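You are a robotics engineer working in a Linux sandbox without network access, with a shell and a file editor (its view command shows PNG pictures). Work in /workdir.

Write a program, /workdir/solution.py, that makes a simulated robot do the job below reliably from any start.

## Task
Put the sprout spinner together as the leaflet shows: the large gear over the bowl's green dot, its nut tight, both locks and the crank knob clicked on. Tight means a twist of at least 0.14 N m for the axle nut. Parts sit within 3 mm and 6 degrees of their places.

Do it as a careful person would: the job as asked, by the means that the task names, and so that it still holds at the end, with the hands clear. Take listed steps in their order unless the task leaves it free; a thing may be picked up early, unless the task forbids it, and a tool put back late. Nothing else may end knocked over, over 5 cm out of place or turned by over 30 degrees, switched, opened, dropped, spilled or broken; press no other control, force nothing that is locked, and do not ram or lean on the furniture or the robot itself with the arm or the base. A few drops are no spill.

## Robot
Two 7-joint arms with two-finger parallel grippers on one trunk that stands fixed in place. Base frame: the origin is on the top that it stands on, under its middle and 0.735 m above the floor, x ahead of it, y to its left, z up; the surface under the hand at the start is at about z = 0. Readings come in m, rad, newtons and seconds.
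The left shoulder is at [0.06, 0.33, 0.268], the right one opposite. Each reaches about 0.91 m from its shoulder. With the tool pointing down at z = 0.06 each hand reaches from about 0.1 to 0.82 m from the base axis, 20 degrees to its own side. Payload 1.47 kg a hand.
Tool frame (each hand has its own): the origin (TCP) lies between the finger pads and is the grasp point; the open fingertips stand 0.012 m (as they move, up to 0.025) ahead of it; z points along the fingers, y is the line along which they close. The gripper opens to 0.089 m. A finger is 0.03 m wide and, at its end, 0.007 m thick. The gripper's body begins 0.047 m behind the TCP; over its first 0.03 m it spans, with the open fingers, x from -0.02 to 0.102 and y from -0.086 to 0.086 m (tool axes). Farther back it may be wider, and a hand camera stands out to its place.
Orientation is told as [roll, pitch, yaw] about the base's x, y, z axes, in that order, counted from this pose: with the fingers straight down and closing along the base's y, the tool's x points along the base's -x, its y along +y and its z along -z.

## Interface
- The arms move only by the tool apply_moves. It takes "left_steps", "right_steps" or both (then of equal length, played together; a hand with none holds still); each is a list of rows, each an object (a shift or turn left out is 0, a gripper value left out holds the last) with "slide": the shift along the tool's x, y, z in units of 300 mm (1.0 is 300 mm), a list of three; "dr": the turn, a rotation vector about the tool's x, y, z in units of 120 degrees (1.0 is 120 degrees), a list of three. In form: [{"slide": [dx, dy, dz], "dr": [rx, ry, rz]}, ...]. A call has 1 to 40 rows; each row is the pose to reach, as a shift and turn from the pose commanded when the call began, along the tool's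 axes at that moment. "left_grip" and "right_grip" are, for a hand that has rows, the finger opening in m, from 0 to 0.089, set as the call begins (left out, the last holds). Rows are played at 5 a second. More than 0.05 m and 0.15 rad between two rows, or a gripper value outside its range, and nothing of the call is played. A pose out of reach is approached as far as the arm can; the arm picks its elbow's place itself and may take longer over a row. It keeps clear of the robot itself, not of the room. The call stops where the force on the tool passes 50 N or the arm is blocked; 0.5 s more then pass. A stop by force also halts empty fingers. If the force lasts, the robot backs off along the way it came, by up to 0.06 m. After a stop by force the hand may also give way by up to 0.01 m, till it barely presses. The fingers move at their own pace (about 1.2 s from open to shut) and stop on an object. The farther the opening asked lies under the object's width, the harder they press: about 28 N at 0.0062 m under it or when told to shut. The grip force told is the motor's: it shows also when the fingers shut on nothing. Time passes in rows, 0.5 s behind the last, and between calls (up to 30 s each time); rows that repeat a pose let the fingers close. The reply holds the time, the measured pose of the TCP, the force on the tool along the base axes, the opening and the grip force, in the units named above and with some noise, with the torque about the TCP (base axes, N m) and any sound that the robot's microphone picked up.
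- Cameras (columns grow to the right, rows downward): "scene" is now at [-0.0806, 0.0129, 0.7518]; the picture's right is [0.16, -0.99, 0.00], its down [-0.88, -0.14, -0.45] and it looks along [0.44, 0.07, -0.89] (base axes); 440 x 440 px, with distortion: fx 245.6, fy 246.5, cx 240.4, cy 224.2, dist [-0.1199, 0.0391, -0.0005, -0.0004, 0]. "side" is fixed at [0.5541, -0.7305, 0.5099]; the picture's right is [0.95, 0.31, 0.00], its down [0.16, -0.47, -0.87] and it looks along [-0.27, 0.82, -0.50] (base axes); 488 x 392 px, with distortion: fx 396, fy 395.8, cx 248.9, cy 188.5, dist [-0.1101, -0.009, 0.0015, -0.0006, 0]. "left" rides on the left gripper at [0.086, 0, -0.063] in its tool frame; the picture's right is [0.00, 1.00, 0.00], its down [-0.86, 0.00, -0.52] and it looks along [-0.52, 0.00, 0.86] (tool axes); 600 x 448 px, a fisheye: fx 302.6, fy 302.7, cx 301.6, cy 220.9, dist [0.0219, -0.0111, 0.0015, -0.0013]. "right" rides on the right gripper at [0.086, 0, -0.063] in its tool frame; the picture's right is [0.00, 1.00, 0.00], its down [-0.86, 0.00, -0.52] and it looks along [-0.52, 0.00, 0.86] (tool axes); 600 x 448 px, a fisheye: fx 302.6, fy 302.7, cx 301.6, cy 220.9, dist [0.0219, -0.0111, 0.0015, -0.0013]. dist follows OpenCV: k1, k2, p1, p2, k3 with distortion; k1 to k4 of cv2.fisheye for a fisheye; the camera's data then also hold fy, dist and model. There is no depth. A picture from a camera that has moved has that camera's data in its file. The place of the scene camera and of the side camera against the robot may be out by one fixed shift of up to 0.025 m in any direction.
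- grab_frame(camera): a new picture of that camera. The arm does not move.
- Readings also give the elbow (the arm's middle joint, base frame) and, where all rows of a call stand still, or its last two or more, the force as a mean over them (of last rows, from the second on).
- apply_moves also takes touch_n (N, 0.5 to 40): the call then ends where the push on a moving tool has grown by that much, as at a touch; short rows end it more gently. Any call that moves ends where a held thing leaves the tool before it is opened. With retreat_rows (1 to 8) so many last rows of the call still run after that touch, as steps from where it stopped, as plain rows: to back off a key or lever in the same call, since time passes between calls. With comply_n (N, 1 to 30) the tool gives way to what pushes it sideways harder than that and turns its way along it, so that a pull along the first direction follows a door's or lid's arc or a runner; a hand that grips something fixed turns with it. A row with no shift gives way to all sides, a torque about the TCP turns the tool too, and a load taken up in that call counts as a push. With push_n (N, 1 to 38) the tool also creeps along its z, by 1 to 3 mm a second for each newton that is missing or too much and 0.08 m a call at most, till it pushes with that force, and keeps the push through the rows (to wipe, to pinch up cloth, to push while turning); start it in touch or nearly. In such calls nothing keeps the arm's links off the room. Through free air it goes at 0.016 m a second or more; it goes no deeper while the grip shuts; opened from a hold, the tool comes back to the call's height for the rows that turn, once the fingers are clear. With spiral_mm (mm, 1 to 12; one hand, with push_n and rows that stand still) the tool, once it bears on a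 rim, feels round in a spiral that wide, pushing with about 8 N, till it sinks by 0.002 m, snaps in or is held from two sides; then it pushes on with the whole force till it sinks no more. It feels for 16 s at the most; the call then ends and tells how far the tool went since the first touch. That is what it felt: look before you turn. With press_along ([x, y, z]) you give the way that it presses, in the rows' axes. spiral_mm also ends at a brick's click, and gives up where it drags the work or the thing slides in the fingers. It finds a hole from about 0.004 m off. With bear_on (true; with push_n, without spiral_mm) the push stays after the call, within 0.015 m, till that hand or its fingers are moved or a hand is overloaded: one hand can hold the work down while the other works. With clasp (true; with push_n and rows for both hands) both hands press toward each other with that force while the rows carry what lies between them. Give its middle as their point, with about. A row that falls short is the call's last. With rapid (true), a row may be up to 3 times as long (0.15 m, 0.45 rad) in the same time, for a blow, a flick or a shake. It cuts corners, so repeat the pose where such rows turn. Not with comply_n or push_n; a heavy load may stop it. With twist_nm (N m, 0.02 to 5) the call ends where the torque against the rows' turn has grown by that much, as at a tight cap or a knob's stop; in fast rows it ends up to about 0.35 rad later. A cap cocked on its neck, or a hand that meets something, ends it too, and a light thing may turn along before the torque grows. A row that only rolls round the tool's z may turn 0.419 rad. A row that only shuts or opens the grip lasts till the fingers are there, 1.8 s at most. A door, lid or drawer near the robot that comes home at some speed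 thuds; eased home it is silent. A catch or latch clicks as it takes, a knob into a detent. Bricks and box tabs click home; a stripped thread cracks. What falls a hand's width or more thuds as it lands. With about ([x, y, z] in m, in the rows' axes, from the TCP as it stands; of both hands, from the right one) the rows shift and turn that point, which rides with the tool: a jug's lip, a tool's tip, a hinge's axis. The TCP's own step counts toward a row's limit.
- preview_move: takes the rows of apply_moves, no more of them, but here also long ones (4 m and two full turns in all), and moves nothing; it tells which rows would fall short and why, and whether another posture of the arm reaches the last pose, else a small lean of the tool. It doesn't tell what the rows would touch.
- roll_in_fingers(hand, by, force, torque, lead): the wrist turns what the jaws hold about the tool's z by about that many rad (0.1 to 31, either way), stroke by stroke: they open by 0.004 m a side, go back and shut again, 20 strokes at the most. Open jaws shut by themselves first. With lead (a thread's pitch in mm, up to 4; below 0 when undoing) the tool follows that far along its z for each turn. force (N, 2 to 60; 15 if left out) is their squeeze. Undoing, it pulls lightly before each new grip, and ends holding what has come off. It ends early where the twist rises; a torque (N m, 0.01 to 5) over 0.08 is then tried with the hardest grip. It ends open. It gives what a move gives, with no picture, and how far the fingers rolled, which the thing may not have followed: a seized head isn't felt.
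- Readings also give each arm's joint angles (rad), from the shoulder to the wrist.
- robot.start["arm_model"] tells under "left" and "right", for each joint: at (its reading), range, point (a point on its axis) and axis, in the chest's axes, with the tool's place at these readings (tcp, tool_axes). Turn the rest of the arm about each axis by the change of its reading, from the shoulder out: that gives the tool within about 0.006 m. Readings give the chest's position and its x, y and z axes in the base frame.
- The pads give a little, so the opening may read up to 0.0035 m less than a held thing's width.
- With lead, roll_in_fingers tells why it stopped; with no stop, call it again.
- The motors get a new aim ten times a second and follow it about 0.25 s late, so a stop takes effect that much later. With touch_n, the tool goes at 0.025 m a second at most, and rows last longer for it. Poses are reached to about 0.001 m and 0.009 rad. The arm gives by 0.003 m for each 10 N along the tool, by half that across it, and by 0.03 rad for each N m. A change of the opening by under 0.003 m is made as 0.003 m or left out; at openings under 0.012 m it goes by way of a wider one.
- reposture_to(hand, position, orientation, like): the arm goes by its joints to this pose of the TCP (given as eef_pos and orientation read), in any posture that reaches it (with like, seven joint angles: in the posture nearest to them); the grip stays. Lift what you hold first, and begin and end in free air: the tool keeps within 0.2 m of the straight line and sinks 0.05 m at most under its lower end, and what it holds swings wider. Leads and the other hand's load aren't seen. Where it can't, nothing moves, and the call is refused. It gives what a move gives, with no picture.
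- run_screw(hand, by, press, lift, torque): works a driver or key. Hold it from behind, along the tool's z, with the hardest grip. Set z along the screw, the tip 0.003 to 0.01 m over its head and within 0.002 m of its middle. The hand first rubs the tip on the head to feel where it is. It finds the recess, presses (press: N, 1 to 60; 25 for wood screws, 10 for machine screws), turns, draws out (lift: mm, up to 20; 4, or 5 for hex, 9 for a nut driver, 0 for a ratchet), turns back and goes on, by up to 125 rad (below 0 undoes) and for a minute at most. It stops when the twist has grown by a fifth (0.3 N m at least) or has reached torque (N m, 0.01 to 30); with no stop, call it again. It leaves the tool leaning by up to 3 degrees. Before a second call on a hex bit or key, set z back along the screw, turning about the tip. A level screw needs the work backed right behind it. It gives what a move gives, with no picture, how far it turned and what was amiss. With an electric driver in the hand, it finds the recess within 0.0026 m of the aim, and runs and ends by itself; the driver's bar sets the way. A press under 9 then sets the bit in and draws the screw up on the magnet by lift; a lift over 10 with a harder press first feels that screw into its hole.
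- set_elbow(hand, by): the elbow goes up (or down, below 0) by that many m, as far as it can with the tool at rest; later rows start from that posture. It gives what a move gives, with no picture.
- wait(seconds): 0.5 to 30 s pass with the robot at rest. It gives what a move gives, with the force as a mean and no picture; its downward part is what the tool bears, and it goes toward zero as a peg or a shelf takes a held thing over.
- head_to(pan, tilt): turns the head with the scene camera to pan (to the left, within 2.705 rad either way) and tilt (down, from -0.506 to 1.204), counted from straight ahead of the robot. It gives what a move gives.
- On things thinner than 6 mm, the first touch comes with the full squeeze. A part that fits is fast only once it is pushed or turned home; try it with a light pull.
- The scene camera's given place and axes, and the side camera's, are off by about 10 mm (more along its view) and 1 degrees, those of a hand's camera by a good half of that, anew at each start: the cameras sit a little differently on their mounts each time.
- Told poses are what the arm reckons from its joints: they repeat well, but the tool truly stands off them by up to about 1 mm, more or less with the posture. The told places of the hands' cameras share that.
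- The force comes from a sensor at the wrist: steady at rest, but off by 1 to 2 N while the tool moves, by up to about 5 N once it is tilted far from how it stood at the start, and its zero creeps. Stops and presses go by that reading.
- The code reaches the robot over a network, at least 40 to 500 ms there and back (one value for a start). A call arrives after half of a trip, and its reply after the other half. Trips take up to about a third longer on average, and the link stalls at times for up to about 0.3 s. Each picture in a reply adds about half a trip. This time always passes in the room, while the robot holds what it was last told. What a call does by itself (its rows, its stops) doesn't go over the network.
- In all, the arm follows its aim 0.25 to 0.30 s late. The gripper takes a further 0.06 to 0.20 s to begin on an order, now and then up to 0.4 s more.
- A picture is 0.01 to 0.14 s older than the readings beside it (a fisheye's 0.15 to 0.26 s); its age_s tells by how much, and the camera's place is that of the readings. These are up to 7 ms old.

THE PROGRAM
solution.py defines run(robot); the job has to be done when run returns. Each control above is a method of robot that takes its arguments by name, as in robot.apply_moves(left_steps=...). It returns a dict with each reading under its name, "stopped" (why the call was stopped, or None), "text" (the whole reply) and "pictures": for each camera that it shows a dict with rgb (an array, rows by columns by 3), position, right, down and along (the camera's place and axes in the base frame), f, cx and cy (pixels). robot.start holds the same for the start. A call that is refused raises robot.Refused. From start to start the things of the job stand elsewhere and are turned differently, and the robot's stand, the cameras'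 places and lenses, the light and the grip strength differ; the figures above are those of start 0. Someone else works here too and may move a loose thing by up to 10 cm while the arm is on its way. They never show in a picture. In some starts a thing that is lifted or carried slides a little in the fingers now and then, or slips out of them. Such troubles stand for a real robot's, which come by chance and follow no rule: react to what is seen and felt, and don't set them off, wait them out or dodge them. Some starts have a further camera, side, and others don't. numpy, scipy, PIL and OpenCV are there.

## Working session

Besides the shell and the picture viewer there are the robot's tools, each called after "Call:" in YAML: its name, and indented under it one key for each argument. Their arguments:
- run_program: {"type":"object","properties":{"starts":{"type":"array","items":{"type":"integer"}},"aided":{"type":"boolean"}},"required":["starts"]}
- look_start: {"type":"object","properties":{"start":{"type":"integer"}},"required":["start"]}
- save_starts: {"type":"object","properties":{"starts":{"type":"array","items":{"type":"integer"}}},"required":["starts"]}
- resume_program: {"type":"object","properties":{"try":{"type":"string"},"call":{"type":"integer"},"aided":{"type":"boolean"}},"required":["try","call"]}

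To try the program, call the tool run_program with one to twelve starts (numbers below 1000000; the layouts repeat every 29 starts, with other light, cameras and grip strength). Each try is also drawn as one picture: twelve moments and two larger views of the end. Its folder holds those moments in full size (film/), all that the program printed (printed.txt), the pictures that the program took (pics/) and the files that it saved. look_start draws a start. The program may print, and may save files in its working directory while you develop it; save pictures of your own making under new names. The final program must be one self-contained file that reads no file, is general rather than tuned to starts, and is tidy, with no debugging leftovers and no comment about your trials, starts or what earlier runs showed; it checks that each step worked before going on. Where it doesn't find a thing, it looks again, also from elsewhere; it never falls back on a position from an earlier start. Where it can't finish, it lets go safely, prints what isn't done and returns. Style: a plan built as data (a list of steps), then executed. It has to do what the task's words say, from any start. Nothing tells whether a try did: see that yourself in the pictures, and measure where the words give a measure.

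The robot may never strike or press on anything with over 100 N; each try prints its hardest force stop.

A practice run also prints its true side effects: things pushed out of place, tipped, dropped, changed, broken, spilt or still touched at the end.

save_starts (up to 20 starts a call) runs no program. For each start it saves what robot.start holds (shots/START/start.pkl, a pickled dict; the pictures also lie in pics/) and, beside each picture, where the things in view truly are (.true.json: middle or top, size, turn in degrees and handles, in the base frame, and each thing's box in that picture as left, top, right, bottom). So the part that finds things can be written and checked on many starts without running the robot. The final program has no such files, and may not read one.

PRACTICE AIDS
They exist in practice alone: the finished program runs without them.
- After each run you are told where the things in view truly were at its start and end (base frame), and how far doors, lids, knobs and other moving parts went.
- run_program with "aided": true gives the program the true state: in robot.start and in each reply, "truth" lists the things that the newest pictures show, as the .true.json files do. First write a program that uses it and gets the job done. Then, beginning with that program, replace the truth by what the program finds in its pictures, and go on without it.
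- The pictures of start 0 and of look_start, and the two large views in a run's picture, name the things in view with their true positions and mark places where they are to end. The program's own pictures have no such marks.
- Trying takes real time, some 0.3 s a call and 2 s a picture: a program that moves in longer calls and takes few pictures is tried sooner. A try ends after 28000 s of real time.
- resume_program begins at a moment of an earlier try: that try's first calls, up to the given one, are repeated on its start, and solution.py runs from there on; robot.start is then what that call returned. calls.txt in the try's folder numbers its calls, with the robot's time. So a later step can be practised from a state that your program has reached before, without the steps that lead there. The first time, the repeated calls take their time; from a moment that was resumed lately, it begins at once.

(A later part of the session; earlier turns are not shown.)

```bash
cd /workdir; cat dev/src/85_handling.py dev/src/90_plan.py
```

```text
# ---------------------------------------------------------------- handling parts

GUARD_FORCE, LIGHT_PUSH = 6, 4
NUT_TORQUE = 0.19


@dataclass(frozen=True)
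class Seat:
    """Where and how a part is fitted: on which `host`, and `at` which place of it in millimetres.

    `heights` are those of the part's foot above the table, in millimetres: where it clears all that is mounted, where
    it may first touch, and where pushing lightly leaves it. `sweep` is how many degrees it is turned to and fro to
    find its way in, and `finish` makes it fast, which takes it down by `travel` more.
    """
    kind: Kind
    host: Kind
    at: tuple
    heights: tuple
    finish: object
    sweep: float = 0
    travel: float = 0

    def pose(self, space):
        host = levelled(space.mounted_part(self.host).pose)
        T = host @ shift(np.array([*self.at, self.heights[2]]) * MM - host[2, 3] * Z)
        return meshed(T, space.mounted_part(SMALL_GEAR).pose) if self.kind is LARGE_GEAR else T

    def site(self, space):
        return Site(self.pose(space), (self.heights[0] - self.heights[2]) * MM, self.sweep * DEG, self.finish is screw_tight)


def meshed(large, small):
    """The large gear's pose, turned so that its teeth pass between those of the small one."""
    toward = angle_about(Z, X, place_of(large - small))
    phase = (yaw_of(small) - toward) * SMALL_GEAR.teeth + (yaw_of(large) - toward - math.pi) * LARGE_GEAR.teeth
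    return large @ spin(Z, wrap(math.pi - phase) / LARGE_GEAR.teeth)


def pick_up(space, thing, arm, tool):
    kind = thing.kind
    arm.set_fingers(ajar(kind))
    space.travel(arm, backed(tool), [tool])
    found = fit(kind, thing.pose, [view_of(space, thing, space.snap(arm))], slack(0.7, 0.3, 1, 0.5), (4, *FINE))
    if found.quality < 0.2 or length(carry(found.pose, kind.middle) - thing.middle) > 3 * MM:
        raise Trouble(f'the {kind.name} is no longer where it was')
    tool, thing.pose = found.pose @ inverse(thing.pose) @ tool, found.pose
    if arm.feel_to(tool @ shift(-0.012 * Z), 5 * MM, GUARD_FORCE) or arm.feel_to(tool, 2 * MM, GUARD_FORCE):
        space.setbacks.append((arm, backed(tool)))
        raise Trouble(f'the fingers met something on their way to the {kind.name}')
    arm.settle(tool)
    arm.set_fingers(0)
    if not -3.5 * MM < arm.gap - shut(kind) < 2.5 * MM:
        space.setbacks.append((arm, backed(tool)))
        raise Trouble(f'the fingers did not shut on the {kind.name} as they should')
    hold = inverse(arm.tool) @ thing.pose
    arm.load, arm.hold = thing, centred(kind, hold)
    if arm.feel_to(shift(LIFT * Z) @ arm.tool, 5 * MM, 2 * GUARD_FORCE):
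        raise Trouble(f'the {kind.name} does not lift')


def centred(kind, hold):
    """A part's pose in the tool, as the pads leave it: its band midway between them and flat against them."""
    band = np.array([*kind.band.at, np.mean(kind.band.z)]) * MM
    flat = unit(axis_of(hold) * [1, 0, 1])
    R = Rotation.from_rotvec(np.cross(axis_of(hold), flat)).as_matrix() @ hold[:3, :3]
    if kind.eared:
        R = turn(flat, wrap(angle_about(flat, R[:, 1], Y), math.pi)) @ R
    return pose(R, carry(hold, band) * [1, 0, 1] - R @ band)


def check_hold(space, arm, view):
    """Corrects the pose of the held part by what the hand's own camera shows of it."""
    thing = arm.load
    closing = arm.tool[:3, 1]
    axes = np.c_[np.cross(closing, axis_of(thing.pose)), closing, axis_of(thing.pose)]
    leeway = np.r_[0.7 * MM, 0.1 * MM, 4 * MM, 0.1 * DEG, 3 * DEG, 2 * DEG * (thing.kind.teeth > 0)] + 1e-6
    found = fit(thing.kind, thing.pose, [view], leeway, (12, 8, 5, *FINE), axes)
    if found.quality > PLAUSIBLE:
        thing.pose, arm.hold = found.pose, inverse(arm.tool) @ found.pose


def placings(space, arm, site):
    """The tool poses that have the held part at a site, and a cost for each."""
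    kind, grip = arm.load.kind, inverse(arm.hold)
    frames = alike(kind, site.pose)
    if kind not in (LID, LARGE_GEAR):
        frames = frames @ spin(Z, angle_about(Z, grip[:3, 1], Y))
    return frames, site.costs(space, arm.load, [arm], frames @ grip)[0]


def carry_to(space, arm, site):
    """Brings the held part to above a site, and gives the pose that it is to have there."""
    frames, costs = placings(space, arm, site)
    above = shift(site.lift * Z) @ frames @ inverse(arm.hold)
    space.reach_best([(arm, above, costs)], then=lambda tool: [shift(-site.lift * Z) @ tool, backed(tool)])
    return frames[np.argmin([arm.miss(tool) for tool in above])]


def let_go(arm):
    """Opens the fingers a little, draws the hand back along them, and opens them wide."""
    thing, arm.load = arm.load, None
    arm.set_fingers(ajar(thing.kind) if thing else min(arm.gap + 12 * MM, WIDEST))
    arm.feel_to(backed(arm.tool), 5 * MM, 2 * GUARD_FORCE)
    arm.set_fingers(WIDEST)


def put_down(space, arm, site):
    target = carry_to(space, arm, site)
    check_hold(space, arm, space.snap(arm))
    tool = target @ inverse(arm.hold)
    if not arm.feel_to(shift(6 * MM * Z) @ tool, 5 * MM, GUARD_FORCE):
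        arm.feel_to(shift(-4 * MM * Z) @ tool, 0.8 * MM, 2)
    let_go(arm)


def shift_spinner(space, motion):
    for thing in space.mounted:
        thing.pose = motion @ thing.pose


def check_host(space, host, view):
    """Corrects the place of the spinner by what a view shows of one of its parts; False if that is not where it was."""
    found = fit(host.kind, host.pose, [view_of(space, host, view)], slack(1.5, 0.1, 0.1, 0.5), (5, *FINE))
    if found.quality < PLAUSIBLE or found.share_seen < 0.15:
        return False
    shift_spinner(space, shift(place_of(found.pose - host.pose) * [1, 1, 0]))
    host.pose = pose(turn(Z, yaw_of(found.pose)), place_of(host.pose))
    return True


def find_spinner(space):
    """Finds the spinner anew with a free hand, by its lid if that is on and else by its bowl."""
    body, top = ([thing for thing in space.mounted if test(thing.kind)][-1]
                 for test in (lambda kind: kind.eared, lambda kind: kind.radius > 0.05))
    for search in (False, True, True):
        if search:
            view, centre = look_at(space, top.middle, 0.36, from_above, top), top.middle
            for _, place in sightings(top.kind, [view], centre - 0.2, centre + 0.2, top.pose[2, 3] + top.kind.rings[0].z * MM)[:1]:
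                shift_spinner(space, shift((place - centre) * [1, 1, 0]))
        views = [view_of(space, body, view) for view in look_twice(space, body)]
        found = refine(body.kind, scan(body.kind, [body.pose], views, 2.5 * MM), views, slack(3, 0.1, 0.1, 10))
        if found.quality > PLAUSIBLE:
            turned = wrap(yaw_of(found.pose) - yaw_of(body.pose), math.pi)
            shift_spinner(space, shift(place_of(found.pose - body.pose) * [1, 1, 0]) @ about(place_of(body.pose), spin(Z, turned)))
            return
    raise Trouble('the spinner is not in sight')


def find_crank_pin(space):
    gear = space.mounted_part(LARGE_GEAR)
    found = refine(LARGE_GEAR, gear.pose, [view_of(space, gear, view) for view in look_twice(space, gear)],
                   slack(1, 0.5, 0.5, 5), rough=False)
    if found.quality < PLAUSIBLE:
        find_spinner(space)
        raise Trouble('the large gear is not where it was')
    gear.pose = levelled(found.pose)


def slide_on(arm, seat, target):
    """Lowers the held part onto its seat, feeling for the way in where it does not go by itself."""
    def tool_at(height, angle=0):
        return shift(Z * (height - target[2, 3])) @ target @ spin(Z, angle) @ inverse(arm.hold)

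    def short():
        return arm.load.pose[2, 3] - target[2, 3]

    def turn_to(angle):
        now = angle_about(Z, tool_at(0)[:3, 1], arm.tool[:3, 1])
        steps = np.linspace(0, angle - now, 11)[1:]
        arm.press(LIGHT_PUSH, list(about(place_of(target), spin(Z, steps)) @ arm.tool))

    ready = tool_at(seat.heights[1] * MM + 4 * MM)
    arm.settle(tool_at(arm.load.pose[2, 3]))
    if arm.feel_to(ready, 5 * MM, GUARD_FORCE):
        raise Trouble(f'the {seat.kind.name} met something above its seat')
    arm.settle(ready)
    arm.feel_to(tool_at(target[2, 3] - MM), MM, 3)
    turning = [functools.partial(turn_to, share * seat.sweep * DEG) for share in (0.5, 1, 0.3, -0.4, -1, 0)
               if seat.kind.teeth]
    spiral = functools.partial(arm.press, 10, spiral_mm=4)
    for tactic in [functools.partial(arm.press, LIGHT_PUSH), *turning, spiral, *turning]:
        before = short()
        tactic()
        while short() < before - 1.5 * MM:
            before = short()
            arm.press(LIGHT_PUSH)
        if short() < 2.5 * MM:
            return
    raise Trouble(f'the {seat.kind.name} stops {short() / MM:.0f} mm short of its seat')


def rest(space, arm):
    arm.press(8)
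    let_go(arm)


def click(space, arm):
    """Pushes the part home: in the grip, and then with the shut fingertips on its top if it has not clicked."""
    thing = arm.load
    for force in (12, 17, 21):
        if not space.link.clicked:
            arm.press(force)
    top = carry(thing.pose, thing.kind.height * Z)
    let_go(arm)
    if space.link.clicked:
        return
    tools = pose(turn(Z, circle(24)) @ FINGERS_DOWN, top + (fingertip(0) + 0.035) * Z)
    arm = space.reach_best([(arm, tools, 0) for arm in space.arms], then=lambda tool: [shift(-0.035 * Z) @ tool])
    arm.set_fingers(0)
    start = arm.tool
    arm.settle(start)
    if arm.feel_to(shift(-0.04 * Z) @ start, 2 * MM, 3):
        for force in (18, 25, 33):
            if not space.link.clicked:
                arm.press(force)
    arm.go(start)
    arm.set_fingers(WIDEST)
    if not space.link.clicked:
        raise Trouble(f'the {thing.kind.name} does not click')


def screw_tight(space, arm):
    """Turns the nut down till it takes the torque."""
    arm.load = None
    for _ in range(4):
        reply = arm.command('roll_in_fingers', hand=arm.name, by=25, lead=1.0, torque=NUT_TORQUE)
        if 'rose to the torque' in reply['text']:
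            let_go(arm)
            return
    raise Trouble('the nut does not get tight')


def inspect(space, thing, seat):
    """Looks at a part that was let go of at its seat, and counts it as mounted if it sits there."""
    target = shift(-seat.travel * MM * Z) @ seat.pose(space)
    thing.pose = pose(turn(Z, yaw_of(thing.pose)), place_of(target))
    space.mounted.append(thing)
    views = [view_of(space, thing, view) for view in look_twice(space, thing)]
    space.mounted.remove(thing)
    found, *raised = (refine(thing.kind, shift(height * MM * Z) @ thing.pose, views, leeway, rough=False) for height, leeway in (
        (0, slack(1, 0.7, 0.5, 5)), *((height, slack(1.5, 2, 2, 5)) for height in (6, 10, 14, 19))))
    astray = max(raised, key=lambda other: other.quality)
    if astray.quality > max(1.25 * found.quality, PLAUSIBLE) and length(place_of(astray.pose - target)) > 3.5 * MM:
        thing.pose = astray.pose
        raise Trouble(f'the {thing.kind.name} does not sit in its place')
    if found.quality < 0.2:
        raise Lost(f'the {thing.kind.name} does not show at its seat')
    thing.pose = pose(turn(Z, yaw_of(found.pose)), np.r_[found.pose[:2, 3], target[2, 3]])
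    space.mounted.append(thing)


def mount(space, seat):
    """Brings a part to its seat, by way of the table where it needs a new grip, and fits it."""
    thing = next_part(space, seat.kind, place_of(seat.pose(space)))
    for _ in range(4):
        locate(space, thing)
        seat_site = seat.site(space)
        arm, tool, site = next_move(space, thing, seat_site)
        pick_up(space, thing, arm, tool)
        if site is seat_site:
            break
        put_down(space, arm, site)
    else:
        raise Trouble(f'the {seat.kind.name} was put down too often')
    target, before = carry_to(space, arm, site), seat.pose(space)
    view = space.snap(arm)
    check_hold(space, arm, view)
    if not check_host(space, space.mounted_part(seat.host), view):
        find_spinner(space)
        target, before = carry_to(space, arm, seat.site(space)), seat.pose(space)
    space.link.clicked = False
    slide_on(arm, seat, seat.pose(space) @ inverse(before) @ target)
    seat.finish(space, arm)
    inspect(space, thing, seat)


def recover(space):
    """Leaves both hands empty and clear, with what they held lying on the table."""
    for arm in space.arms:
        if arm.load:
            arm.feel_to(shift(max(0.135 - arm.load.bottom, 0.01) * Z) @ arm.tool, 5 * MM, 2 * GUARD_FORCE)
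            sites = resting_sites(space, arm.load)
            put_down(space, arm, min(sites, key=lambda site: placings(space, arm, site)[1].min()))
        elif space.room and arm.gap < WIDEST - 4 * MM:
            let_go(arm)
# ---------------------------------------------------------------- the plan

ATTEMPTS = 5


@dataclass(frozen=True)
class Step:
    text: str
    action: object
    arguments: tuple = ()


def fitting(text, *seat, **more):
    return Step(text, mount, (Seat(*seat, **more),))


PLAN = [
    Step('look over the table', first_look),
    Step('calibrate the hand cameras', calibrate_cameras),
    Step('find the bowl and its green dot', find_green_dot),
    fitting('basket onto the centre pin', BASKET, BOWL, (0, 0), (120, 24, 10), rest),
    fitting('drive disc onto the basket', DISC, BOWL, (0, 0), (120, 71, 64), rest),
    fitting('lid on, its axle over the green dot', LID, BOWL, (0, 0), (130, 110, 85.6), rest),
    fitting('click the first lock on', LOCK, LID, EARS[0], (125, 103, 92), click, travel=1.5),
    fitting('click the second lock on', LOCK, LID, EARS[1], (125, 103, 92), click, travel=1.5),
    fitting('small gear onto the shaft', SMALL_GEAR, LID, (0, 0), (132, 110, 90), rest, sweep=35),
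    fitting('large gear onto the axle', LARGE_GEAR, LID, AXLE, (135, 115, 90), rest, sweep=8),
    fitting('screw the nut tight', NUT, LID, AXLE, (135, 115, 111), screw_tight, sweep=45, travel=6.5),
    Step('find the crank pin', find_crank_pin),
    fitting('click the knob onto the crank pin', KNOB, LARGE_GEAR, CRANK, (155, 111, 103), click, travel=1),
]


def carry_out(space, step):
    """Tries a step, clearing up after each failure, and tells whether it was done."""
    lost = False
    for _ in range(ATTEMPTS):
        try:
            recover(space)
            if lost:
                space.overview, lost = photograph_table(space), False
                chart_table(space)
            step.action(space, *step.arguments)
            return True
        except Trouble as trouble:
            print(f'{step.text}: {trouble}')
            lost |= isinstance(trouble, Lost)
    return False


def run(robot):
    space = Workspace(robot)
    for index, step in enumerate(PLAN):
        if not carry_out(space, step):
            with contextlib.suppress(Trouble):
                recover(space)
            print('Not done:', '; '.join(step.text for step in PLAN[index:]))
            return
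    print('The spinner is put together.')
```

```bash
cd /workdir; cat dev/src/75_grips.py dev/src/80_looking.py
```

```text
# ---------------------------------------------------------------- planning grips

BACK_OFF, LIFT = 0.065, 0.05
RELAY_COST = 4.0
TOPPLING = 115 * DEG


def shut(kind):
    return kind.band.width * MM


def ajar(kind):
    return min(shut(kind) + 12 * MM, WIDEST)


def leaning_grips(kind, lean):
    """The best grips with the tool at one lean to the part's axis, for several heights of the fingertips above what
    the part stands or lies on. Each is a tool pose in the part's frame and a cost for how poorly it holds."""
    contact = np.linspace([*kind.band.at, kind.band.z[0]], [*kind.band.at, kind.band.z[1]], 41) * MM
    tip, R = fingertip(shut(kind)), turn(Y, lean) @ FINGERS_DOWN
    aside, depth = np.array(list(itertools.product(np.arange(-14, 14.1), np.arange(0, 12, 0.5)))).T * MM
    tools = pose(R, contact[20] - apply(R, aside[:, None] * X + (tip - depth)[:, None] * Z))
    x, _, z = np.moveaxis(carry(inverse(tools), contact), -1, 0)
    inset = np.min([PAD_HALF_WIDTH - abs(x), tip - z, z - tip + PAD_LENGTH], 0)
    held = ramp(inset, 0, 5 * MM).mean(1) * length(contact[-1] - contact[0])
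    cost = np.where(held > 1.2 * MM, 7 * MM / (held + 1e-9), np.inf) + 25 * abs(aside)
    way_in = np.concatenate([finger_balls(ajar(kind)) - [0, 0, back, 0] for back in np.linspace(0, BACK_OFF, 9)])
    for balls, least, good in ((finger_balls(shut(kind)), -1, -0.9), (way_in, 1, 2.5), (np.array(BODY) * MM, 8, 15)):
        cost += tightness((kind.distance(carry(tools, balls[:, :3])) - balls[:, 3]).min(1), least * MM, good * MM)
    corners = carry(tools, np.array([[side * PAD_HALF_WIDTH, 0, tip] for side in (-1, 1)]))
    standing = (corners[..., 2] if math.cos(lean) > 0 else kind.height - corners[..., 2]).min(1)
    lying = kind.radius - (corners[..., 0] * np.sign(R[0, 2])).max(1)
    choices = [np.where((standing > a * MM) & (lying > b * MM), cost, np.inf)
               for a in (-np.inf, 1.6, 2.6, 4.5) for b in (-np.inf, 1.6, 3)]
    return [(tools[i], cost[i]) for i in sorted({choice.argmin() for choice in choices if np.isfinite(choice.min())})]


@functools.cache
def grips(kind):
    leans = np.arange(-180, 180, 15) if kind.small else np.arange(-52.5, 53, 7.5)
    tools, costs = map(np.array, zip(*(grip for lean in leans for grip in leaning_grips(kind, lean * DEG))))
    if kind.eared:
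        return np.concatenate([tools, about(np.r_[kind.band.at, 0] * MM, spin(Z, math.pi)) @ tools]), np.tile(costs, 2)
    return tools, costs


def alike(kind, T):
    """The poses of a part that are as good as this one for taking hold of it."""
    if kind is LARGE_GEAR:
        return T @ spin(Z, circle(kind.teeth))
    return T[None] if kind.eared else squared(T) @ spin(Z, circle(24))


def hand_cost(space, thing, tools):
    """A cost for how little room a hand has to shut on a thing at these tool poses, and to come and go."""
    fingers = np.concatenate([finger_balls(shut(thing.kind)), finger_balls(ajar(thing.kind))])
    way_in = np.concatenate([finger_balls(ajar(thing.kind))[::2] - [0, 0, back, 0] for back in (0.012, 0.03, BACK_OFF)])
    body = np.concatenate([np.array(BODY) * MM - [0, 0, back, 0] for back in (0, BACK_OFF)])

    def over_table(poses):
        balls = np.concatenate([finger_balls(ajar(thing.kind)), body[:len(BODY)]])
        return np.where((poses[:, 2, :3] @ balls[:, :3].T + poses[:, 2, 3:] > balls[:, 3]).all(1), 0, np.inf)

    def room_for(balls, least, good):
        return lambda poses: tightness(space.clearance(moved_balls(poses, balls), [thing], good), least, good)

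    return screened(tools, over_table, room_for(body, 8 * MM, 22 * MM), room_for(fingers, MM, 3 * MM),
                    room_for(way_in, 2 * MM, 6 * MM))


def arm_cost(space, arm, gap, tools, detours):
    """A cost for how hard it is for an arm to be at these tool poses, and to go from there to each of their detours."""
    def cramp(q):
        return 2 * tightness(space.arm_clearance(arm, q, gap), LEAST_CLEARANCE, 0.04)

    q = arm.chain.postures(tools)
    cost = screened(q, arm.chain.strain, cramp)
    for detour in detours:
        possible = np.isfinite(cost)
        if possible.any():
            there = arm.chain.postures(detour(tools[possible]))
            jump = np.where(abs(there - q[possible]).max(1) < 1.2, 0, np.inf)
            cost[possible] += jump + 0.3 * screened(there, arm.chain.strain, cramp)
    return cost + space.misgivings(arm, backed(tools))


def backed(tools):
    return tools @ shift(-BACK_OFF * Z)


@dataclass
class Site:
    """A pose in which a part is to be taken or put down.

    `lift` is how far straight above it the part is carried, `sweep` how far it is turned to and fro there, and
    `upright` whether the tool has to be along the part's axis.
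    """
    pose: np.ndarray
    lift: float = LIFT
    sweep: float = 0.0
    upright: bool = False

    def costs(self, space, thing, arms, tools):
        """For each of the arms, a cost for holding the thing here at each of these tool poses."""
        turns = [about(place_of(self.pose), spin(Z, side * self.sweep)) for side in (-1, 1) if self.sweep]

        def along_axis(poses):
            off = length(carry(inverse(poses), place_of(self.pose) + np.outer([0, 0.04], Z))[..., :2]).max(1)
            return np.where(off < 3 * MM, 0, np.inf) if self.upright else 0.6 * np.arccos(np.clip(-poses[:, 2, 2], -1, 1))

        hand = screened(tools, along_axis, *[lambda poses, motion=motion: hand_cost(space, thing, motion @ poses) / (1 + len(turns))
                                            for motion in [pose(), *turns]])
        detours = [backed] + [motion.__matmul__ for motion in [shift(self.lift * Z), *turns]]
        costs, possible = np.tile(hand, (len(arms), 1)), np.isfinite(hand)
        for arm, cost in zip(arms, costs):
            cost[possible] += arm_cost(space, arm, ajar(thing.kind), tools[possible], detours) if possible.any() else 0
        return costs

    def table(self, space, thing):
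        """For each arm and each of the part's grips, the least cost here and the tool pose that has it."""
        tools = alike(thing.kind, self.pose)[:, None] @ grips(thing.kind)[0]
        costs = self.costs(space, thing, space.arms, tools.reshape(-1, 4, 4)).reshape(2, *tools.shape[:2])
        return costs.min(1), tools[costs.argmin(1), np.arange(tools.shape[1])]


def free_spots(space, thing):
    """Level places with room for a thing and the hand round it: one near the thing, and one that both arms reach well."""
    places = GROUND[(abs(GROUND[..., 0] - 0.32) < 0.14) & (abs(GROUND[..., 1]) < 0.6)]
    places = places[abs(board_distance(space.boards, places)) > thing.kind.extent + 0.012]
    room = np.min([space.room.distance(places + 0.02 * Z)] + [
        length((places - other.middle)[:, :2]) - other.kind.extent
        for other in space.parts + space.fixtures[1:] if other is not thing], 0) - thing.kind.extent
    reach = np.array([abs(length(places - arm.base) - 0.38) for arm in space.arms])
    spots = []
    for remoteness in (reach.min(0) + 0.5 * length(places - thing.middle), reach.max(0)):
        cost = 0.25 * tightness(room, 0.015, 0.08) + remoteness
        if np.isfinite(cost.min(initial=np.inf)):
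            spots.append(places[cost.argmin()])
    return [spot + ground_at(space.boards, spot) * Z for spot in spots]


def resting_sites(space, thing):
    """Ways to put a thing down for a new grip. One that is upside down can be tipped so that it settles on its side."""
    kind = thing.kind
    attitudes = [turn(Z, yaw) for yaw in circle(8 if kind.eared else 1) if kind is not KNOB]
    tilts = [90 * DEG] * kind.small + [TOPPLING] * (kind.small and tilt_of(thing.pose) > TOPPLING)
    attitudes += [attitude(tilt, azimuth) for tilt in tilts for azimuth in circle(8)]
    return [Site(resting_pose(kind, R, spot * [1, 1, 0], spot[2])) for spot in free_spots(space, thing) for R in attitudes]


def next_move(space, thing, seat):
    """The first move of the cheapest way to the seat: the arm, its tool pose on the thing, and the site to take it to."""
    hold_cost = grips(thing.kind)[1]
    (here, tools), there = Site(thing.pose).table(space, thing), seat.table(space, thing)[0]
    sites, onward = [seat], [there]
    if (here + hold_cost + there).min() > RELAY_COST + (hold_cost + there).min() + 2:
        rests = resting_sites(space, thing)
        tables = np.array([site.table(space, thing)[0] for site in rests]).reshape(-1, *there.shape)
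        to_go = (tables + hold_cost + there).min((1, 2)) + RELAY_COST
        between = (tables[:, None] + hold_cost + tables).min((2, 3)) + RELAY_COST
        for _ in range(2):
            to_go = np.minimum(to_go, (between + to_go).min(1, initial=np.inf))
        sites, onward = sites + rests, onward + list(tables + to_go[:, None, None])
    total = here + hold_cost + np.array(onward)
    if not np.isfinite(total.min()):
        raise Trouble(f'no grip on the {thing.kind.name} leads to its seat')
    site, arm, grip = np.unravel_index(total.argmin(), total.shape)
    return space.arms[arm], tools[arm, grip], sites[site]
# ---------------------------------------------------------------- looking

TABLE_LOW, TABLE_HIGH = np.array([0.02, -1.05]), np.array([0.66, 1.05])
SURE, PLAUSIBLE = 0.42, 0.27
STRAIGHT_DOWN = 0.54
SEARCH_RADIUS = 0.13


def from_above(directions):
    return 2 * ramp(directions[:, 2], 0.99, 0.8) + 3 * ramp(directions[:, 2], 0.8, 0.5)


def from_aside(views, point, elevation=52 * DEG):
    """A cost for directions of view that prefers a slant and a new side."""
    def cost(directions):
        nearest = np.max([directions @ unit(view.eye - point) for view in views], 0)
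        return 3 * abs(np.arcsin(directions[:, 2]) - elevation) + 6 * ramp(nearest, math.cos(40 * DEG), math.cos(15 * DEG))
    return cost


def from_near(direction):
    return lambda directions: 8 * (1 - directions @ unit(direction))


def look_at(space, point, distance, preference, thing=None):
    """A picture of a point from whichever free hand gets one most easily, with a `preference` for where from."""
    options = []
    for arm, farther in itertools.product([arm for arm in space.arms if not arm.load], (0, 0.05, 0.11)):
        tools = arm.facing(point, distance + farther, circle(18)[:, None], STRAIGHT_DOWN + 0.27 * np.arange(-3, 3))
        directions = unit(place_of(tools @ arm.lens) - point)
        sight = point + directions[:, None] * np.linspace(0.03, distance, 12)[:, None]
        sight = np.concatenate([sight, np.zeros(sight.shape[:-1] + (1,))], -1)
        free = np.minimum(space.clearance(sight, [thing]), apart(sight, space.columns))
        options.append((arm, tools, preference(directions) + 15 * farther + 3 * ramp(free, 0.012, 0)))
    return space.snap(space.reach_best(options))


def view_of(space, thing, view):
    """The view less all that may hide the thing: parts mounted after it, and others that are nearer to the camera."""
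    below = space.mounted[:space.mounted.index(thing) + 1] if thing in space.mounted else [thing]
    hiders = [other for other in space.parts if other not in below and (
        other in space.mounted and thing in space.mounted or length(other.middle - view.eye) < length(thing.middle - view.eye))]
    bowl = next((other for other in below if other.kind is BOWL), None)
    return view.without(hiders, bowl if bowl is not thing and thing.middle[2] < BOWL.height + 0.01 else None)


def look_twice(space, thing):
    """A picture of a thing from above and one from aside."""
    distance = 0.15 + 0.6 * thing.kind.radius
    views = [look_at(space, thing.middle, distance, from_above, thing)]
    return views + [look_at(space, thing.middle, distance, from_aside(views, thing.middle), thing)]


def photograph_table(space):
    """Overlapping pictures of the whole table, taken from the hands."""
    span, views = GROUND[space.room.table][:, 1], []
    for aside in (0.42, 0.2, 0, -0.2, -0.42):
        point = np.array([0.33, (span.min() + span.max()) / 2 + aside, 0])
        azimuths = (np.arange(-40, 41, 20) + np.array([[0], [180]])).reshape(-1, 1) * DEG
        options = [(arm, arm.facing(point, 0.44, azimuths, np.array([0.4, STRAIGHT_DOWN])), 0) for arm in space.arms]
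        with contextlib.suppress(Trouble):
            views.append(space.snap(space.reach_best(options)))
            views[-1].learn_cast(WORK_STRIP)
    if len(views) < 3:
        raise Trouble('the hands get too few pictures of the table')
    return views


def nearest_views(views, point):
    return sorted(views, key=lambda view: length(view.eye - point) + 1 - view.sees(point + 0.03 * heading(circle(8))).mean())


def promise(space, place):
    """From 0 to 1: less for a place inside something else, or one where a close look has found nothing."""
    looks = sum(length((place - empty)[:2]) < 0.03 for empty in space.empty_places)
    return ramp(space.room.distance(place[None])[0], -0.012, 0.025) * 0.2 ** looks


def take_stock(space, kinds, known):
    """Rough poses of loose parts in the pictures of the whole table, leaving out those that do not show."""
    things = []
    for kind in kinds:
        views = [view.without(known + things) for view in space.overview]
        candidates = sorted([(likeness * (promise(space, place) if kind.small else 1), place) for likeness, place in
                             sightings(kind, views, TABLE_LOW, TABLE_HIGH)[:12]], key=lambda candidate: -candidate[0])
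        fits = [(likeness, recognise(kind, place, nearest_views(views, place)[:1], space.boards))
                for likeness, place in candidates[:4] if likeness > 0.3 * candidates[0][0]]
        fits = [pair for pair in fits if kind.small or kind.colour != 'white' or pair[1].quality > 0.24]
        if fits:
            things.append(Thing(kind, max(fits, key=lambda pair: pair[0] * pair[1].quality ** 0.7)[1].pose))
    return things


def chart_table(space):
    """Lists the boards and the loose parts anew from the pictures of the whole table, and charts what else stands there."""
    wanted = list(PARTS)
    for thing in space.mounted:
        wanted.remove(thing.kind)
    space.boards = find_boards(space.overview, TABLE_LOW, TABLE_HIGH)
    space.parts = space.mounted + take_stock(space, [kind for kind in wanted if not kind.small], space.mounted)
    space.room = Room(space.overview, space.parts + space.boards, 0.01)
    space.parts += take_stock(space, [kind for kind in wanted if kind.small], space.parts)


def first_look(space):
    """Charts the room from the pictures at the start, and then the table from the hands."""
    cameras = {arm.name: arm.camera for arm in space.arms}
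    views = [View(picture, cameras.get(name) or Camera(), space.start_balls)
             for name, picture in space.link.robot.start['pictures'].items()]
    for view in views:
        view.learn_cast(WORK_STRIP)
    space.room = Room(views, [], 0.04)
    for arm in space.arms:
        arm.set_fingers(WIDEST)
    space.overview = photograph_table(space)
    chart_table(space)


def calibrate(space, arm, bowl):
    """Learns how a hand's camera sits on its mount, from pictures of the bowl taken while the hand turns above it."""
    out = (bowl.middle - arm.base) * [1, 1, 0]
    place = arm.base + unit(out) * np.clip(length(out), 0.3, 0.6) + 0.215 * Z
    azimuths = angle_about(Z, X, -out) + np.array([-2.3, -0.77, 0.77, 2.3]) * np.sign(arm.q[6] or 1)
    stops = [pose(turn(Z, azimuth + np.array([0, -0.2, 0.2])) @ FINGERS_DOWN, place) for azimuth in azimuths]
    views = []
    for tools in stops + [arm.facing(place_of(bowl.pose) + BOWL.height * Z, 0.17, circle(12), STRAIGHT_DOWN)]:
        with contextlib.suppress(Trouble):
            views.append(space.snap(space.reach_best([(arm, tools, 0)])))
    far = [view for view in space.overview if view.camera is arm.camera]
    for group, reaches in ((views, (16, 12, 8, 6, 5)), (views + far, (3, 2, 2, 1.5))):
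        bowl.pose = fit(BOWL, bowl.pose, group, slack(8, 0, 0, 5), reaches, camera=arm.camera).pose
        for view in views + far:
            view.mask_robot()
    if len(views) < 3 or min(fit(BOWL, bowl.pose, [view], slack(0.5), (2, 2)).quality for view in views) < PLAUSIBLE:
        arm.camera.mount = pose()
        raise Lost(f'the {arm.name} camera does not show the bowl where it was')


def calibrate_cameras(space):
    for arm in space.arms:
        calibrate(space, arm, next_part(space, BOWL))
    chart_table(space)


def next_part(space, kind, near=np.zeros(3)):
    things = [thing for thing in space.loose if thing.kind is kind]
    if not things:
        raise Lost(f'the {kind.name} is not in sight')
    return min(things, key=lambda thing: length(thing.middle - near))


def best_nearby(space, thing, views):
    """The best fit of a loose part where it was last seen or, failing a sure one there, anywhere near."""
    kind, middle = thing.kind, thing.middle
    if thing.bottom > 3 * BOARD_TOP or space.mounted and length((middle - space.mounted[0].middle)[:2]) < BOWL.radius:
        return refine(kind, thing.pose, [view_of(space, thing, view) for view in views], slack(3, 4, 8, 10))
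    views = [view.without([other for other in space.parts if other is not thing and (
        other.kind is kind or length(other.middle - view.eye) < length(middle - view.eye))]) for view in views]
    places = [place for _, place in sightings(kind, views, middle - SEARCH_RADIUS, middle + SEARCH_RADIUS,
                                              middle[2] + 3 * MM if kind.height < 0.05 else None)[:3]]
    places.sort(key=lambda place: length(place - middle))
    if not places or length((places[0] - middle)[:2]) > 5 * MM:
        places.insert(0, middle)
    fits = []
    for place in places:
        fits.append(recognise(kind, place, views, space.boards))
        if fits[-1].quality > SURE:
            break
    return max(fits, key=lambda found: found.quality)


def check_neighbours(space, thing, views):
    """Brings the poses of the loose parts round a thing up to date."""
    for other in space.loose:
        if other is not thing and length(other.middle - thing.middle) < 0.2:
            showing = [view for view in views if view_of(space, other, view).sees(other.middle)[0]]
            if showing and max(coverage(other.kind, other.pose, view) for view in showing) < 0.3:
                found = best_nearby(space, other, showing)
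                if found.quality > SURE:
                    other.pose = found.pose


def locate(space, thing):
    """Sets a loose part's pose from close pictures."""
    kind, distance = thing.kind, 0.15 + 0.6 * thing.kind.radius
    for wider in (0, 0.1, 0):
        views = [look_at(space, thing.middle, distance + wider, from_above, thing)]
        found = best_nearby(space, thing, views)
        if found.quality > PLAUSIBLE:
            thing.pose = found.pose
        views.append(look_at(space, thing.middle, distance, from_aside(views, thing.middle), thing))
        found = best_nearby(space, thing, views)
        if found.quality > PLAUSIBLE:
            thing.pose = found.pose
            if min(fit(kind, thing.pose, [view_of(space, thing, view)], slack(0.1), (2,)).quality for view in views) > 0.15:
                check_neighbours(space, thing, views)
                return find_open_end(space, thing, views) if kind is LOCK else None
    space.empty_places.append(thing.middle)
    raise Lost(f'the {kind.name} is not where it was seen')


def find_open_end(space, thing, views):
    """Turns a lock's pose end for end if its bore shows at the top, looking along it if neither end shows."""
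    for _ in range(3):
        evidence = hole_evidence(thing.kind, thing.pose, [view_of(space, thing, view) for view in views])
        if abs(evidence) > 0.4:
            thing.pose = thing.pose @ about(thing.kind.middle, spin(X, math.pi * (evidence < 0)))
            return
        axis, fresh = axis_of(thing.pose), from_aside(views, thing.middle, 40 * DEG)
        views.append(look_at(space, thing.middle, 0.15, lambda d: fresh(d) + 8 * (1 - abs(d @ axis)), thing))
    raise Trouble(f'the ends of the {thing.kind.name} cannot be told apart')


def dot_evidence(space, bowl, T, view):
    """Up to 1 where a view shows the green dot where this pose of the bowl has it, down to -1 where it shows none."""
    spot, outward = carry(T, GREEN_DOT), unit(-T[:3, 1] - 0.18 * Z)
    view = view.without([thing for thing in space.parts if thing is not bowl and dot(thing.middle - spot, outward) > 0])
    patch = carry(T, GREEN_DOT + np.array(list(itertools.product(range(-6, 7, 2), [0], range(-6, 7, 2)))) * MM)
    green = (sample(view.colour('green'), view.project(patch)) > 0.5).mean()
    return view.sees(patch).all() * ramp(unit(view.eye - spot) @ outward, 0.1, 0.4) * (2 * ramp(green, 0.02, 0.2) - 1)


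def find_green_dot(space):
    """Finds the bowl, with its pose turned so that the green dot is where GREEN_DOT says."""
    bowl = next_part(space, BOWL)
    locate(space, bowl)
    near, far = sorted([bowl.pose, bowl.pose @ spin(Z, math.pi)], key=lambda T: carry(T, GREEN_DOT)[0])
    evidence = 0
    for T, sign in ((near, 1), (far, -1)):
        view = look_at(space, carry(T, GREEN_DOT), 0.18, from_near(Z - T[:3, 1]), bowl)
        if fit(BOWL, T, [view], slack(1, 0, 0, 1), FINE).quality < 0.2:
            raise Lost('the bowl is not where it was seen')
        evidence += sign * dot_evidence(space, bowl, T, view)
        if evidence > 0.6:
            break
    if abs(evidence) < 0.6:
        raise Trouble('the green dot does not show on either side of the bowl')
    bowl.pose, space.mounted = near if evidence > 0 else far, [bowl]
```

```bash
cd /workdir; cat dev/src/30_parts.py dev/src/55_finding.py dev/src/60_room.py
```

```text
# ---------------------------------------------------------------- the parts

@dataclass(frozen=True)
class Ring:
    """A level circular edge, in millimetres, notched to some `depth` if it has `teeth`."""
    z: float
    r: float
    at: tuple = (0, 0)
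    teeth: int = 0
    depth: float = 0

    @property
    def centre(self):
        return np.array([*self.at, self.z]) * MM

    def outline(self):
        """Points on the edge, and the stretch of edge that each stands for."""
        if self.teeth:
            angles = (np.arange(self.teeth)[:, None] + [-0.35, -0.25, -0.1, 0.1, 0.25, 0.35]).ravel() / self.teeth
            radii = self.r - self.depth * np.tile([1, 0.55, 0, 0, 0.55, 1], self.teeth)
        else:
            angles = np.linspace(0, 1, 4 * math.ceil(2 + 1.5 * math.sqrt(self.r)), endpoint=False)
            radii = np.full(len(angles), self.r)
        corners = self.centre + radii[:, None] * heading(2 * math.pi * angles) * MM
        stretches = np.roll(corners, -1, 0) - corners
        return corners + stretches / 2 * bool(self.teeth), stretches


@dataclass(frozen=True)
class Band:
    """The stretch of a part that the fingers close on, in millimetres."""
    z: tuple
    width: float
    at: tuple = (0, 0)


@dataclass(frozen=True, eq=False)
class Kind:
    """The shape of a part, upright as in the finished spinner, with the origin in the middle of its foot.

    `marks` are spots of another colour (x, y, z, radius) that tell which way the part is turned.
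    """
    name: str
    colour: str
    solids: tuple
    band: Band = None
    rings: tuple = ()
    metal: tuple = ()
    marks: tuple = ()
    eared: bool = False

    def skin(self):
        """Points on the part's edges, as balls without a size."""
        points = np.concatenate([s.rims[0].reshape(-1, 3) for s in self.solids + self.metal])
        return np.c_[points, np.zeros(len(points))]

    def height(self):
        return max(s.z[1] for s in self.solids) * MM

    def middle(self):
        return Z * self.height / 2

    def radius(self):
        return max(max(s.r) for s in self.solids) * MM

    def extent(self):
        return length(self.skin[:, :3] - self.middle).max()

    @property
    def small(self):
        return self.radius < 0.02

    @property
    def teeth(self):
        return max([ring.teeth for ring in self.rings], default=0)

    def distance(self, points):
        return np.min([s.distance(points) for s in self.solids + self.metal], 0)

    def shows(self, points, eye):
        """Which points on the part the part itself does not hide from the eye."""
        sight = points + np.array([2.5, 5, 9, 14, 22])[:, None, None] * MM * unit(eye - points)
        return np.all([solid.distance(sight) > -0.4 * MM for solid in self.solids], (0, 1))


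EARS = ((92, 0), (-92, 0))
AXLE = (0, -48)
CRANK = (25, 0)
GREEN_DOT = np.array([0, -72, 44]) * MM
BOWL_MOUTH = rod(85, 85.5, 73)

BOWL = Kind('bowl', 'white',
            (rod(0, 85.5, 64, 79, wall=5.3), *[rod(79.5, 85.5, 0.5, at=(x, 0), core=(12, 11)) for x in (-90, 90)]),
            rings=(Ring(85.5, 79), Ring(85.5, 73.7)),
            metal=tuple(rod(85.5, 103, 3.75, at=ear) for ear in EARS), eared=True)
BASKET = Kind('basket', 'green', (rod(0, 60, 56, 67, wall=4), rod(0, 4, 56), rod(0, 20, 8.8), rod(20, 26, 4.3)),
              Band((5, 20), 17.6), rings=(Ring(60, 67), Ring(60, 63.3), Ring(20, 9)))
DISC = Kind('drive disc', 'white', (rod(6, 10, 67), rod(0, 6, 60), rod(10, 20, 7.5)),
            Band((22, 46), 9.4), rings=(Ring(9.8, 67), Ring(45.8, 4.7)), metal=(rod(20, 46, 4.6),))
LID = Kind('lid', 'blue',
           (rod(0, 2.4, 79), rod(2.4, 4, 79, 77.6), rod(4, 29, 1, at=(0, 33), core=(24, 5)),
            *[rod(0, 4, 11, at=ear) for ear in EARS], rod(0, 4, 0.5, core=(88, 8.5))),
           Band((6, 29), 12, at=(0, 33)), rings=(Ring(4, 5.5), *[Ring(4, 4.7, ear) for ear in EARS]),
           metal=(rod(4, 17.5, 5, at=AXLE), rod(17.5, 29, 3.4, at=AXLE)), marks=((*AXLE, 19, 4.5),), eared=True)
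LOCK = Kind('lock', 'red', (rod(0, 18, 9), rod(18, 20, 9, 7.3)),
            Band((0, 18), 18), rings=(Ring(18, 9), Ring(20, 7.3), Ring(0, 9), Ring(0, 4.5)))
SMALL_GEAR = Kind('small gear', 'yellow', (rod(0, 8, 14.5), rod(8, 19, 9.4)), Band((8, 19), 18.8),
                  rings=(Ring(19, 9.4), Ring(19, 4.5), Ring(0, 5), *[Ring(z, 15, teeth=10, depth=5.4) for z in (0, 8)]))
LARGE_GEAR = Kind('large gear', 'orange', (rod(0, 8, 37), rod(8, 14, 11)), Band((0, 8), 74.4),
                  rings=(Ring(14, 11), Ring(14, 5), Ring(0, 5.5), *[Ring(z, 37.3, teeth=28, depth=5.2) for z in (0, 8)]),
                  metal=(rod(8, 21, 3, at=CRANK),), marks=((*CRANK, 10, 2.8), (*CRANK, 21, 3)))
NUT = Kind('nut', 'white', (rod(12, 24.3, 12.3), rod(24.3, 26, 12.3, 11), rod(0, 12, 6.75)),
           Band((12, 24.3), 24.8), rings=(Ring(24.3, 12.3), Ring(12, 12.3), Ring(0, 6.75), Ring(0, 3.6)))
KNOB = Kind('knob', 'black', (rod(0, 10, 6.75), rod(10, 28, 6.75, 9.3), rod(28, 39, 9.3, 9.5), rod(39, 44, 9.5, 6.5)),
            Band((25, 40), 19))
PARTS = (BOWL, BASKET, LID, LARGE_GEAR, DISC, SMALL_GEAR, LOCK, LOCK, NUT, KNOB)


@dataclass(eq=False)
class Thing:
    kind: Kind
    pose: np.ndarray

    @property
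    def middle(self):
        return carry(self.pose, self.kind.middle)

    @property
    def box(self):
        points = carry(self.pose, self.kind.skin[:, :3])
        return points.min(0), points.max(0)

    @property
    def bottom(self):
        return self.box[0][2]
# ---------------------------------------------------------------- finding parts

SEARCH_CELL = 0.004
BOARD_TOP = 0.01


def search_grid(low, high, z):
    xs, ys = (np.arange(a, b, SEARCH_CELL) for a, b in zip(low[:2], high[:2]))
    return np.stack(np.broadcast_arrays(xs[:, None], ys, z), -1)


def disk_mean(image, inner, outer):
    """The mean of a map on the search grid over a ring round each cell."""
    steps = np.arange(-math.ceil(outer / SEARCH_CELL), math.ceil(outer / SEARCH_CELL) + 1) * SEARCH_CELL
    radii = np.hypot(steps[:, None], steps)
    kernel = ((radii >= inner) & (radii <= outer)).astype(np.float32)
    return cv2.filter2D(image, -1, kernel / kernel.sum(), borderType=cv2.BORDER_CONSTANT)


def sightings(kind, views, low, high, height=None):
    """Places that show a patch of the part's colour and size on bare table, as (likeness, place), the best first."""
    grid = search_grid(low, high, height or (0.015 if kind.height < 0.05 else 0.8 * kind.height))
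    outside = kind.extent + 3 * MM if kind.small else kind.radius + 0.01
    total, weights = 0, 0
    for view in views:
        uv = view.project(grid)
        visible = sample(view.seen, uv)
        own, bare = (sample(view.colour(name), uv) * visible for name in (kind.colour, 'bare'))
        seen, seen_around = disk_mean(visible, 0, 0.85 * kind.radius), disk_mean(visible, outside, outside + 0.012) + 1e-3
        inside = disk_mean(own, 0, 0.85 * kind.radius) / np.maximum(seen, 0.5)
        own, bare = (disk_mean(share, outside, outside + 0.012) / seen_around for share in (own, bare))
        weight = seen * (0.4 / length(grid - view.eye)) ** 4
        total += weight * inside * (1 - own) * (0.15 + 0.85 * bare ** 2)
        weights += weight
    likeness = ndimage.gaussian_filter(total / (weights + 0.05), 0.7)
    peaks = (likeness == ndimage.maximum_filter(likeness, round(2 * kind.extent / SEARCH_CELL))) & (likeness > 0.03)
    return sorted(zip(likeness[peaks], grid[peaks]), key=lambda sighting: -sighting[0])


def find_boards(views, low, high):
    grid = search_grid(low, high, BOARD_TOP)
    total, weights = 0, 0
    for view in views:
        uv = view.project(grid)
        board, wood, seen = (sample(image, uv) for image in (view.colour('board'), view.colour('wood'), view.seen))
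        weight = seen * (0.4 / length(grid - view.eye)) ** 4
        total, weights = total + weight * board, weights + weight * np.maximum(wood + board, 0.6)
    patches = cv2.morphologyEx(np.uint8(total / (weights + 0.02) > 0.5), cv2.MORPH_OPEN, disk(2))
    boards = []
    for outline in cv2.findContours(cv2.morphologyEx(patches, cv2.MORPH_CLOSE, disk(8)), cv2.RETR_EXTERNAL,
                                    cv2.CHAIN_APPROX_SIMPLE)[0]:
        if cv2.contourArea(outline) * SEARCH_CELL ** 2 > 0.02:
            centre, size, angle = cv2.minAreaRect(outline[..., ::-1].copy())
            shape = rod(0, BOARD_TOP / MM, 0.5, core=tuple((np.array(size) + 1) * SEARCH_CELL / MM / 2))
            boards.append(Thing(Kind('board', 'board', (shape,)),
                                pose(turn(Z, angle * DEG), np.r_[low[:2] + np.array(centre) * SEARCH_CELL, 0])))
    return boards


def board_distance(boards, places):
    """How far places lie outside the nearest board; less than zero on one."""
    distance = np.full(np.shape(places)[:-1], np.inf)
    for board in boards:
        shape = board.kind.solids[0]
        beyond = abs(carry(inverse(board.pose), places)[..., :2]) - np.array(shape.core) * MM
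        distance = np.minimum(distance, length(np.maximum(beyond, 0)) + np.minimum(beyond.max(-1), 0))
    return distance


def ground_at(boards, places):
    return BOARD_TOP * (board_distance(boards, places) < 0)


def resting_pose(kind, R, place, ground):
    """The part, turned by R, with its middle over the place and its lowest point on the ground."""
    T = pose(R, place - R @ kind.middle)
    return shift(Z * (ground - Thing(kind, T).bottom)) @ T


def attitude(tilt, azimuth):
    return turn(Z, azimuth) @ turn(Y, tilt)


def implausibility(kind, T, boards):
    """From 0 to 1: how far a pose is from lying on the table, on a board, or over the edge of one."""
    skin = carry(T, kind.skin[:, :3])
    outside = board_distance(boards, skin)
    sunk = (BOARD_TOP * (outside < -4 * MM) - skin[:, 2]).max()
    afloat = (skin[:, 2] - BOARD_TOP * (outside < 4 * MM)).min()
    leaning = abs(wrap(tilt_of(T), math.pi / 2)) * (abs(outside).min() > 4 * MM)
    return max(ramp(max(sunk, afloat), 2 * MM, 8 * MM), 0.7 * ramp(leaning, 10 * DEG, 25 * DEG))


def coverage(kind, T, view):
    """The share of a part's outline that is filled with its colour."""
    shape = view.silhouette(kind.solids, T) * view.seen
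    return (view.colour(kind.colour) * shape).sum() / (shape.sum() + 30)


def refine(kind, T, views, leeway, rough=True):
    """A close fit from a rough or a near one, with the part turned the right way about its axis."""
    if kind.eared and rough:
        T = turned_to_ears(kind, T, views)
    if kind is not LARGE_GEAR:
        T = fit(kind, T, views, leeway, (8, 6, 4) if rough and not kind.small else (4, 4)).pose
    if kind.teeth:
        T = scan(kind, T @ spin(Z, circle(5) / kind.teeth), views, 0.8 * MM, 3)
    found = fit(kind, T, views, leeway, (3, *FINE))
    if kind.marks:
        found.pose = turned_to_marks(kind, found.pose, views)
    found.quality *= 0.5 + 0.5 * ramp(max(coverage(kind, found.pose, view) for view in views), 0.2, 0.6)
    found.quality *= ramp(found.share_seen, 0.1, 0.6)
    return found


def rough_poses(kind, place, views, boards):
    """The likeliest poses of a part near a place, for each way in which it might lie, and whether it leans."""
    step = (1.2 if kind.small else 2.5) * MM

    def best(tilts, azimuths, ground):
        return scan(kind, [resting_pose(kind, attitude(tilt * DEG, azimuth), place, ground)
                           for tilt in tilts for azimuth in azimuths], views, step)

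    if kind is BOWL:
        yield best([0], [0], 0), False
        return
    by_edge = abs(board_distance(boards, place)) < kind.extent + 0.012
    for ground in (0, BOARD_TOP) if by_edge else (ground_at(boards, place),):
        level = [best([tilt], [0], ground) for tilt in (0, 180)]
        if kind.small:
            lying = best([90], circle(24), ground)
            level += [lying, scan(kind, [lying @ about(kind.middle, spin(X, math.pi))], views, step)]
        yield from itertools.product(level, (False, True))
    if by_edge and kind.small:
        yield from ((best(tilts, circle(12), 0), True) for tilts in ((25, 45), (135, 155), (75,), (105,)))
    elif by_edge:
        away = circle(24)[np.argmax(board_distance(boards, place + 0.01 * heading(circle(24))))]
        yield from ((best([math.degrees(BOARD_TOP / (span * kind.radius))], [away], 0), True) for span in (1.1, 1.7))


def recognise(kind, place, views, boards):
    """The best fit of a part near a place. Its quality also counts how well the part would be supported."""
    fits = []
    for guess, leaning in rough_poses(kind, place, views, boards):
        fits.append(refine(kind, guess, views, slack(3, 3 * leaning, 10 * leaning, 10)))
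        fits[-1].quality *= (1 - 0.12 * leaning) * (1 - 0.4 * implausibility(kind, fits[-1].pose, boards))
    return max(fits, key=lambda found: found.quality)


def hole_evidence(kind, T, views):
    """Above zero where the ends in view show the bore at the part's foot, below zero where at its top."""
    evidence = 0
    for view, (end, outward) in itertools.product(views, ((0, -1), (kind.height, 1))):
        facing = outward * unit(carry(inverse(T), view.eye) - end * Z)[2]
        rings = [carry(T, end * Z + radius * heading(circle(16))) for radius in (1.5 * MM, 3 * MM, 6.3 * MM)]
        if facing > 0.45 and view.sees(rings[2]).all():
            light = np.log(sample(view.smooth, view.project(np.array(rings)))[..., 0] + 8)
            darker = np.median(light[2]) - np.percentile(light[:2], 30)
            evidence -= outward * facing * np.clip(darker / 0.25 - 1, -1, 1)
    return evidence
# ---------------------------------------------------------------- the room

CELL = 0.01
CORNER = np.array([-0.5, -1.2, 0])
GROUND = np.moveaxis(np.indices((140, 240, 1))[..., 0], 0, -1) * CELL + CORNER
WORK_STRIP = GROUND[(abs(GROUND[..., 0] - 0.3) < 0.2) & (abs(GROUND[..., 1]) < 0.7)]
ROBOT_HALF_WIDTH = 0.465
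TALLEST = 0.29
FAR = 0.08

FLANGE = Kind('flange', 'white', (rod(0, 14, 67),))
POLE = Kind('pole', 'black', (rod(0, 130, 50), rod(50, 130, 1, core=(110, 28)), rod(130, 800, 35, 120, at=(-20, 0))))
POLE_BALLS = np.array([(0, 0, z, 50) for z in range(10, 400, 40)] + [(x, 0, 90, 48) for x in (-90, -45, 45, 90)]) * MM


def cell_of(points):
    return (points - CORNER) / CELL


def bare_ground(view, things):
    """For each cell of the ground, whether the view has it in sight, and whether it shows table or a known thing."""
    known = sum(view.silhouette(thing.kind.solids + thing.kind.metal, thing.pose, 6) for thing in things) > 0
    uv = view.project(GROUND)
    seen = sample(view.seen, uv) > 0.99
    return seen, seen & (sample(np.maximum(view.colour('bare'), known), uv) > 0.4)


def main_patches(mask):
    patches, _ = ndimage.label(mask)
    sizes = np.bincount(patches.ravel())
    return mask & (sizes > 0.2 * sizes[1:].max(initial=0))[patches]


class Room:
    """What stands on and round the table besides the known things, carved out along the lines of sight to bare table.

    Walls are taken to rise wherever the table ends, less a `margin`.
    """

    def __init__(self, views, things, margin):
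        seen, bare = zip(*(bare_ground(view, things) for view in views))
        table = ndimage.binary_opening(ndimage.binary_closing(2 * np.sum(bare, 0) > np.sum(seen, 0)), iterations=2)
        self.table = main_patches(table & (GROUND[..., 0] > 0.05))
        if not self.table.any():
            raise Trouble('the table is not in view')
        raised = ndimage.binary_opening(~self.table & (GROUND[..., 0] > 0.14), np.ones((5, 5)))
        heights = TALLEST * ndimage.binary_dilation(raised, mask=~self.table, iterations=3)
        for view, mask in zip(views, bare):
            landings = (mask & self.table).astype(np.float32)
            for z in np.arange(0.02, min(TALLEST, view.eye[2] - 0.05), 0.02):
                landing = view.eye + (GROUND + z * Z - view.eye) * view.eye[2] / (view.eye[2] - z)
                heights = np.where(sample(landings, cell_of(landing)[..., 1::-1]) > 0.99, np.minimum(heights, z), heights)
        self.heights = np.where(self.within_walls(margin), ndimage.grey_closing(ndimage.grey_opening(heights, 2), 3), 1.0)
        levels = np.arange(0, TALLEST + 0.2, CELL)
        self.field = (ndimage.distance_transform_edt(self.heights[..., None] <= levels) - 0.5) * CELL

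    def within_walls(self, margin):
        x, y = GROUND[..., 0], GROUND[..., 1]
        hull = cv2.fillConvexPoly(np.zeros(x.shape, np.uint8), cv2.convexHull(np.int32(np.argwhere(self.table)[:, ::-1])), 1)
        hull[x[:, 0] < 0.35] = hull[abs(x[:, 0] - 0.25) < 0.1].any(0)
        return (cv2.erode(hull, disk(margin / CELL)) > 0) | (abs(y) < ROBOT_HALF_WIDTH) & (x < 0.5)

    def distance(self, points):
        return ndimage.map_coordinates(self.field, np.moveaxis(cell_of(points), -1, 0), order=1, mode='nearest')
```

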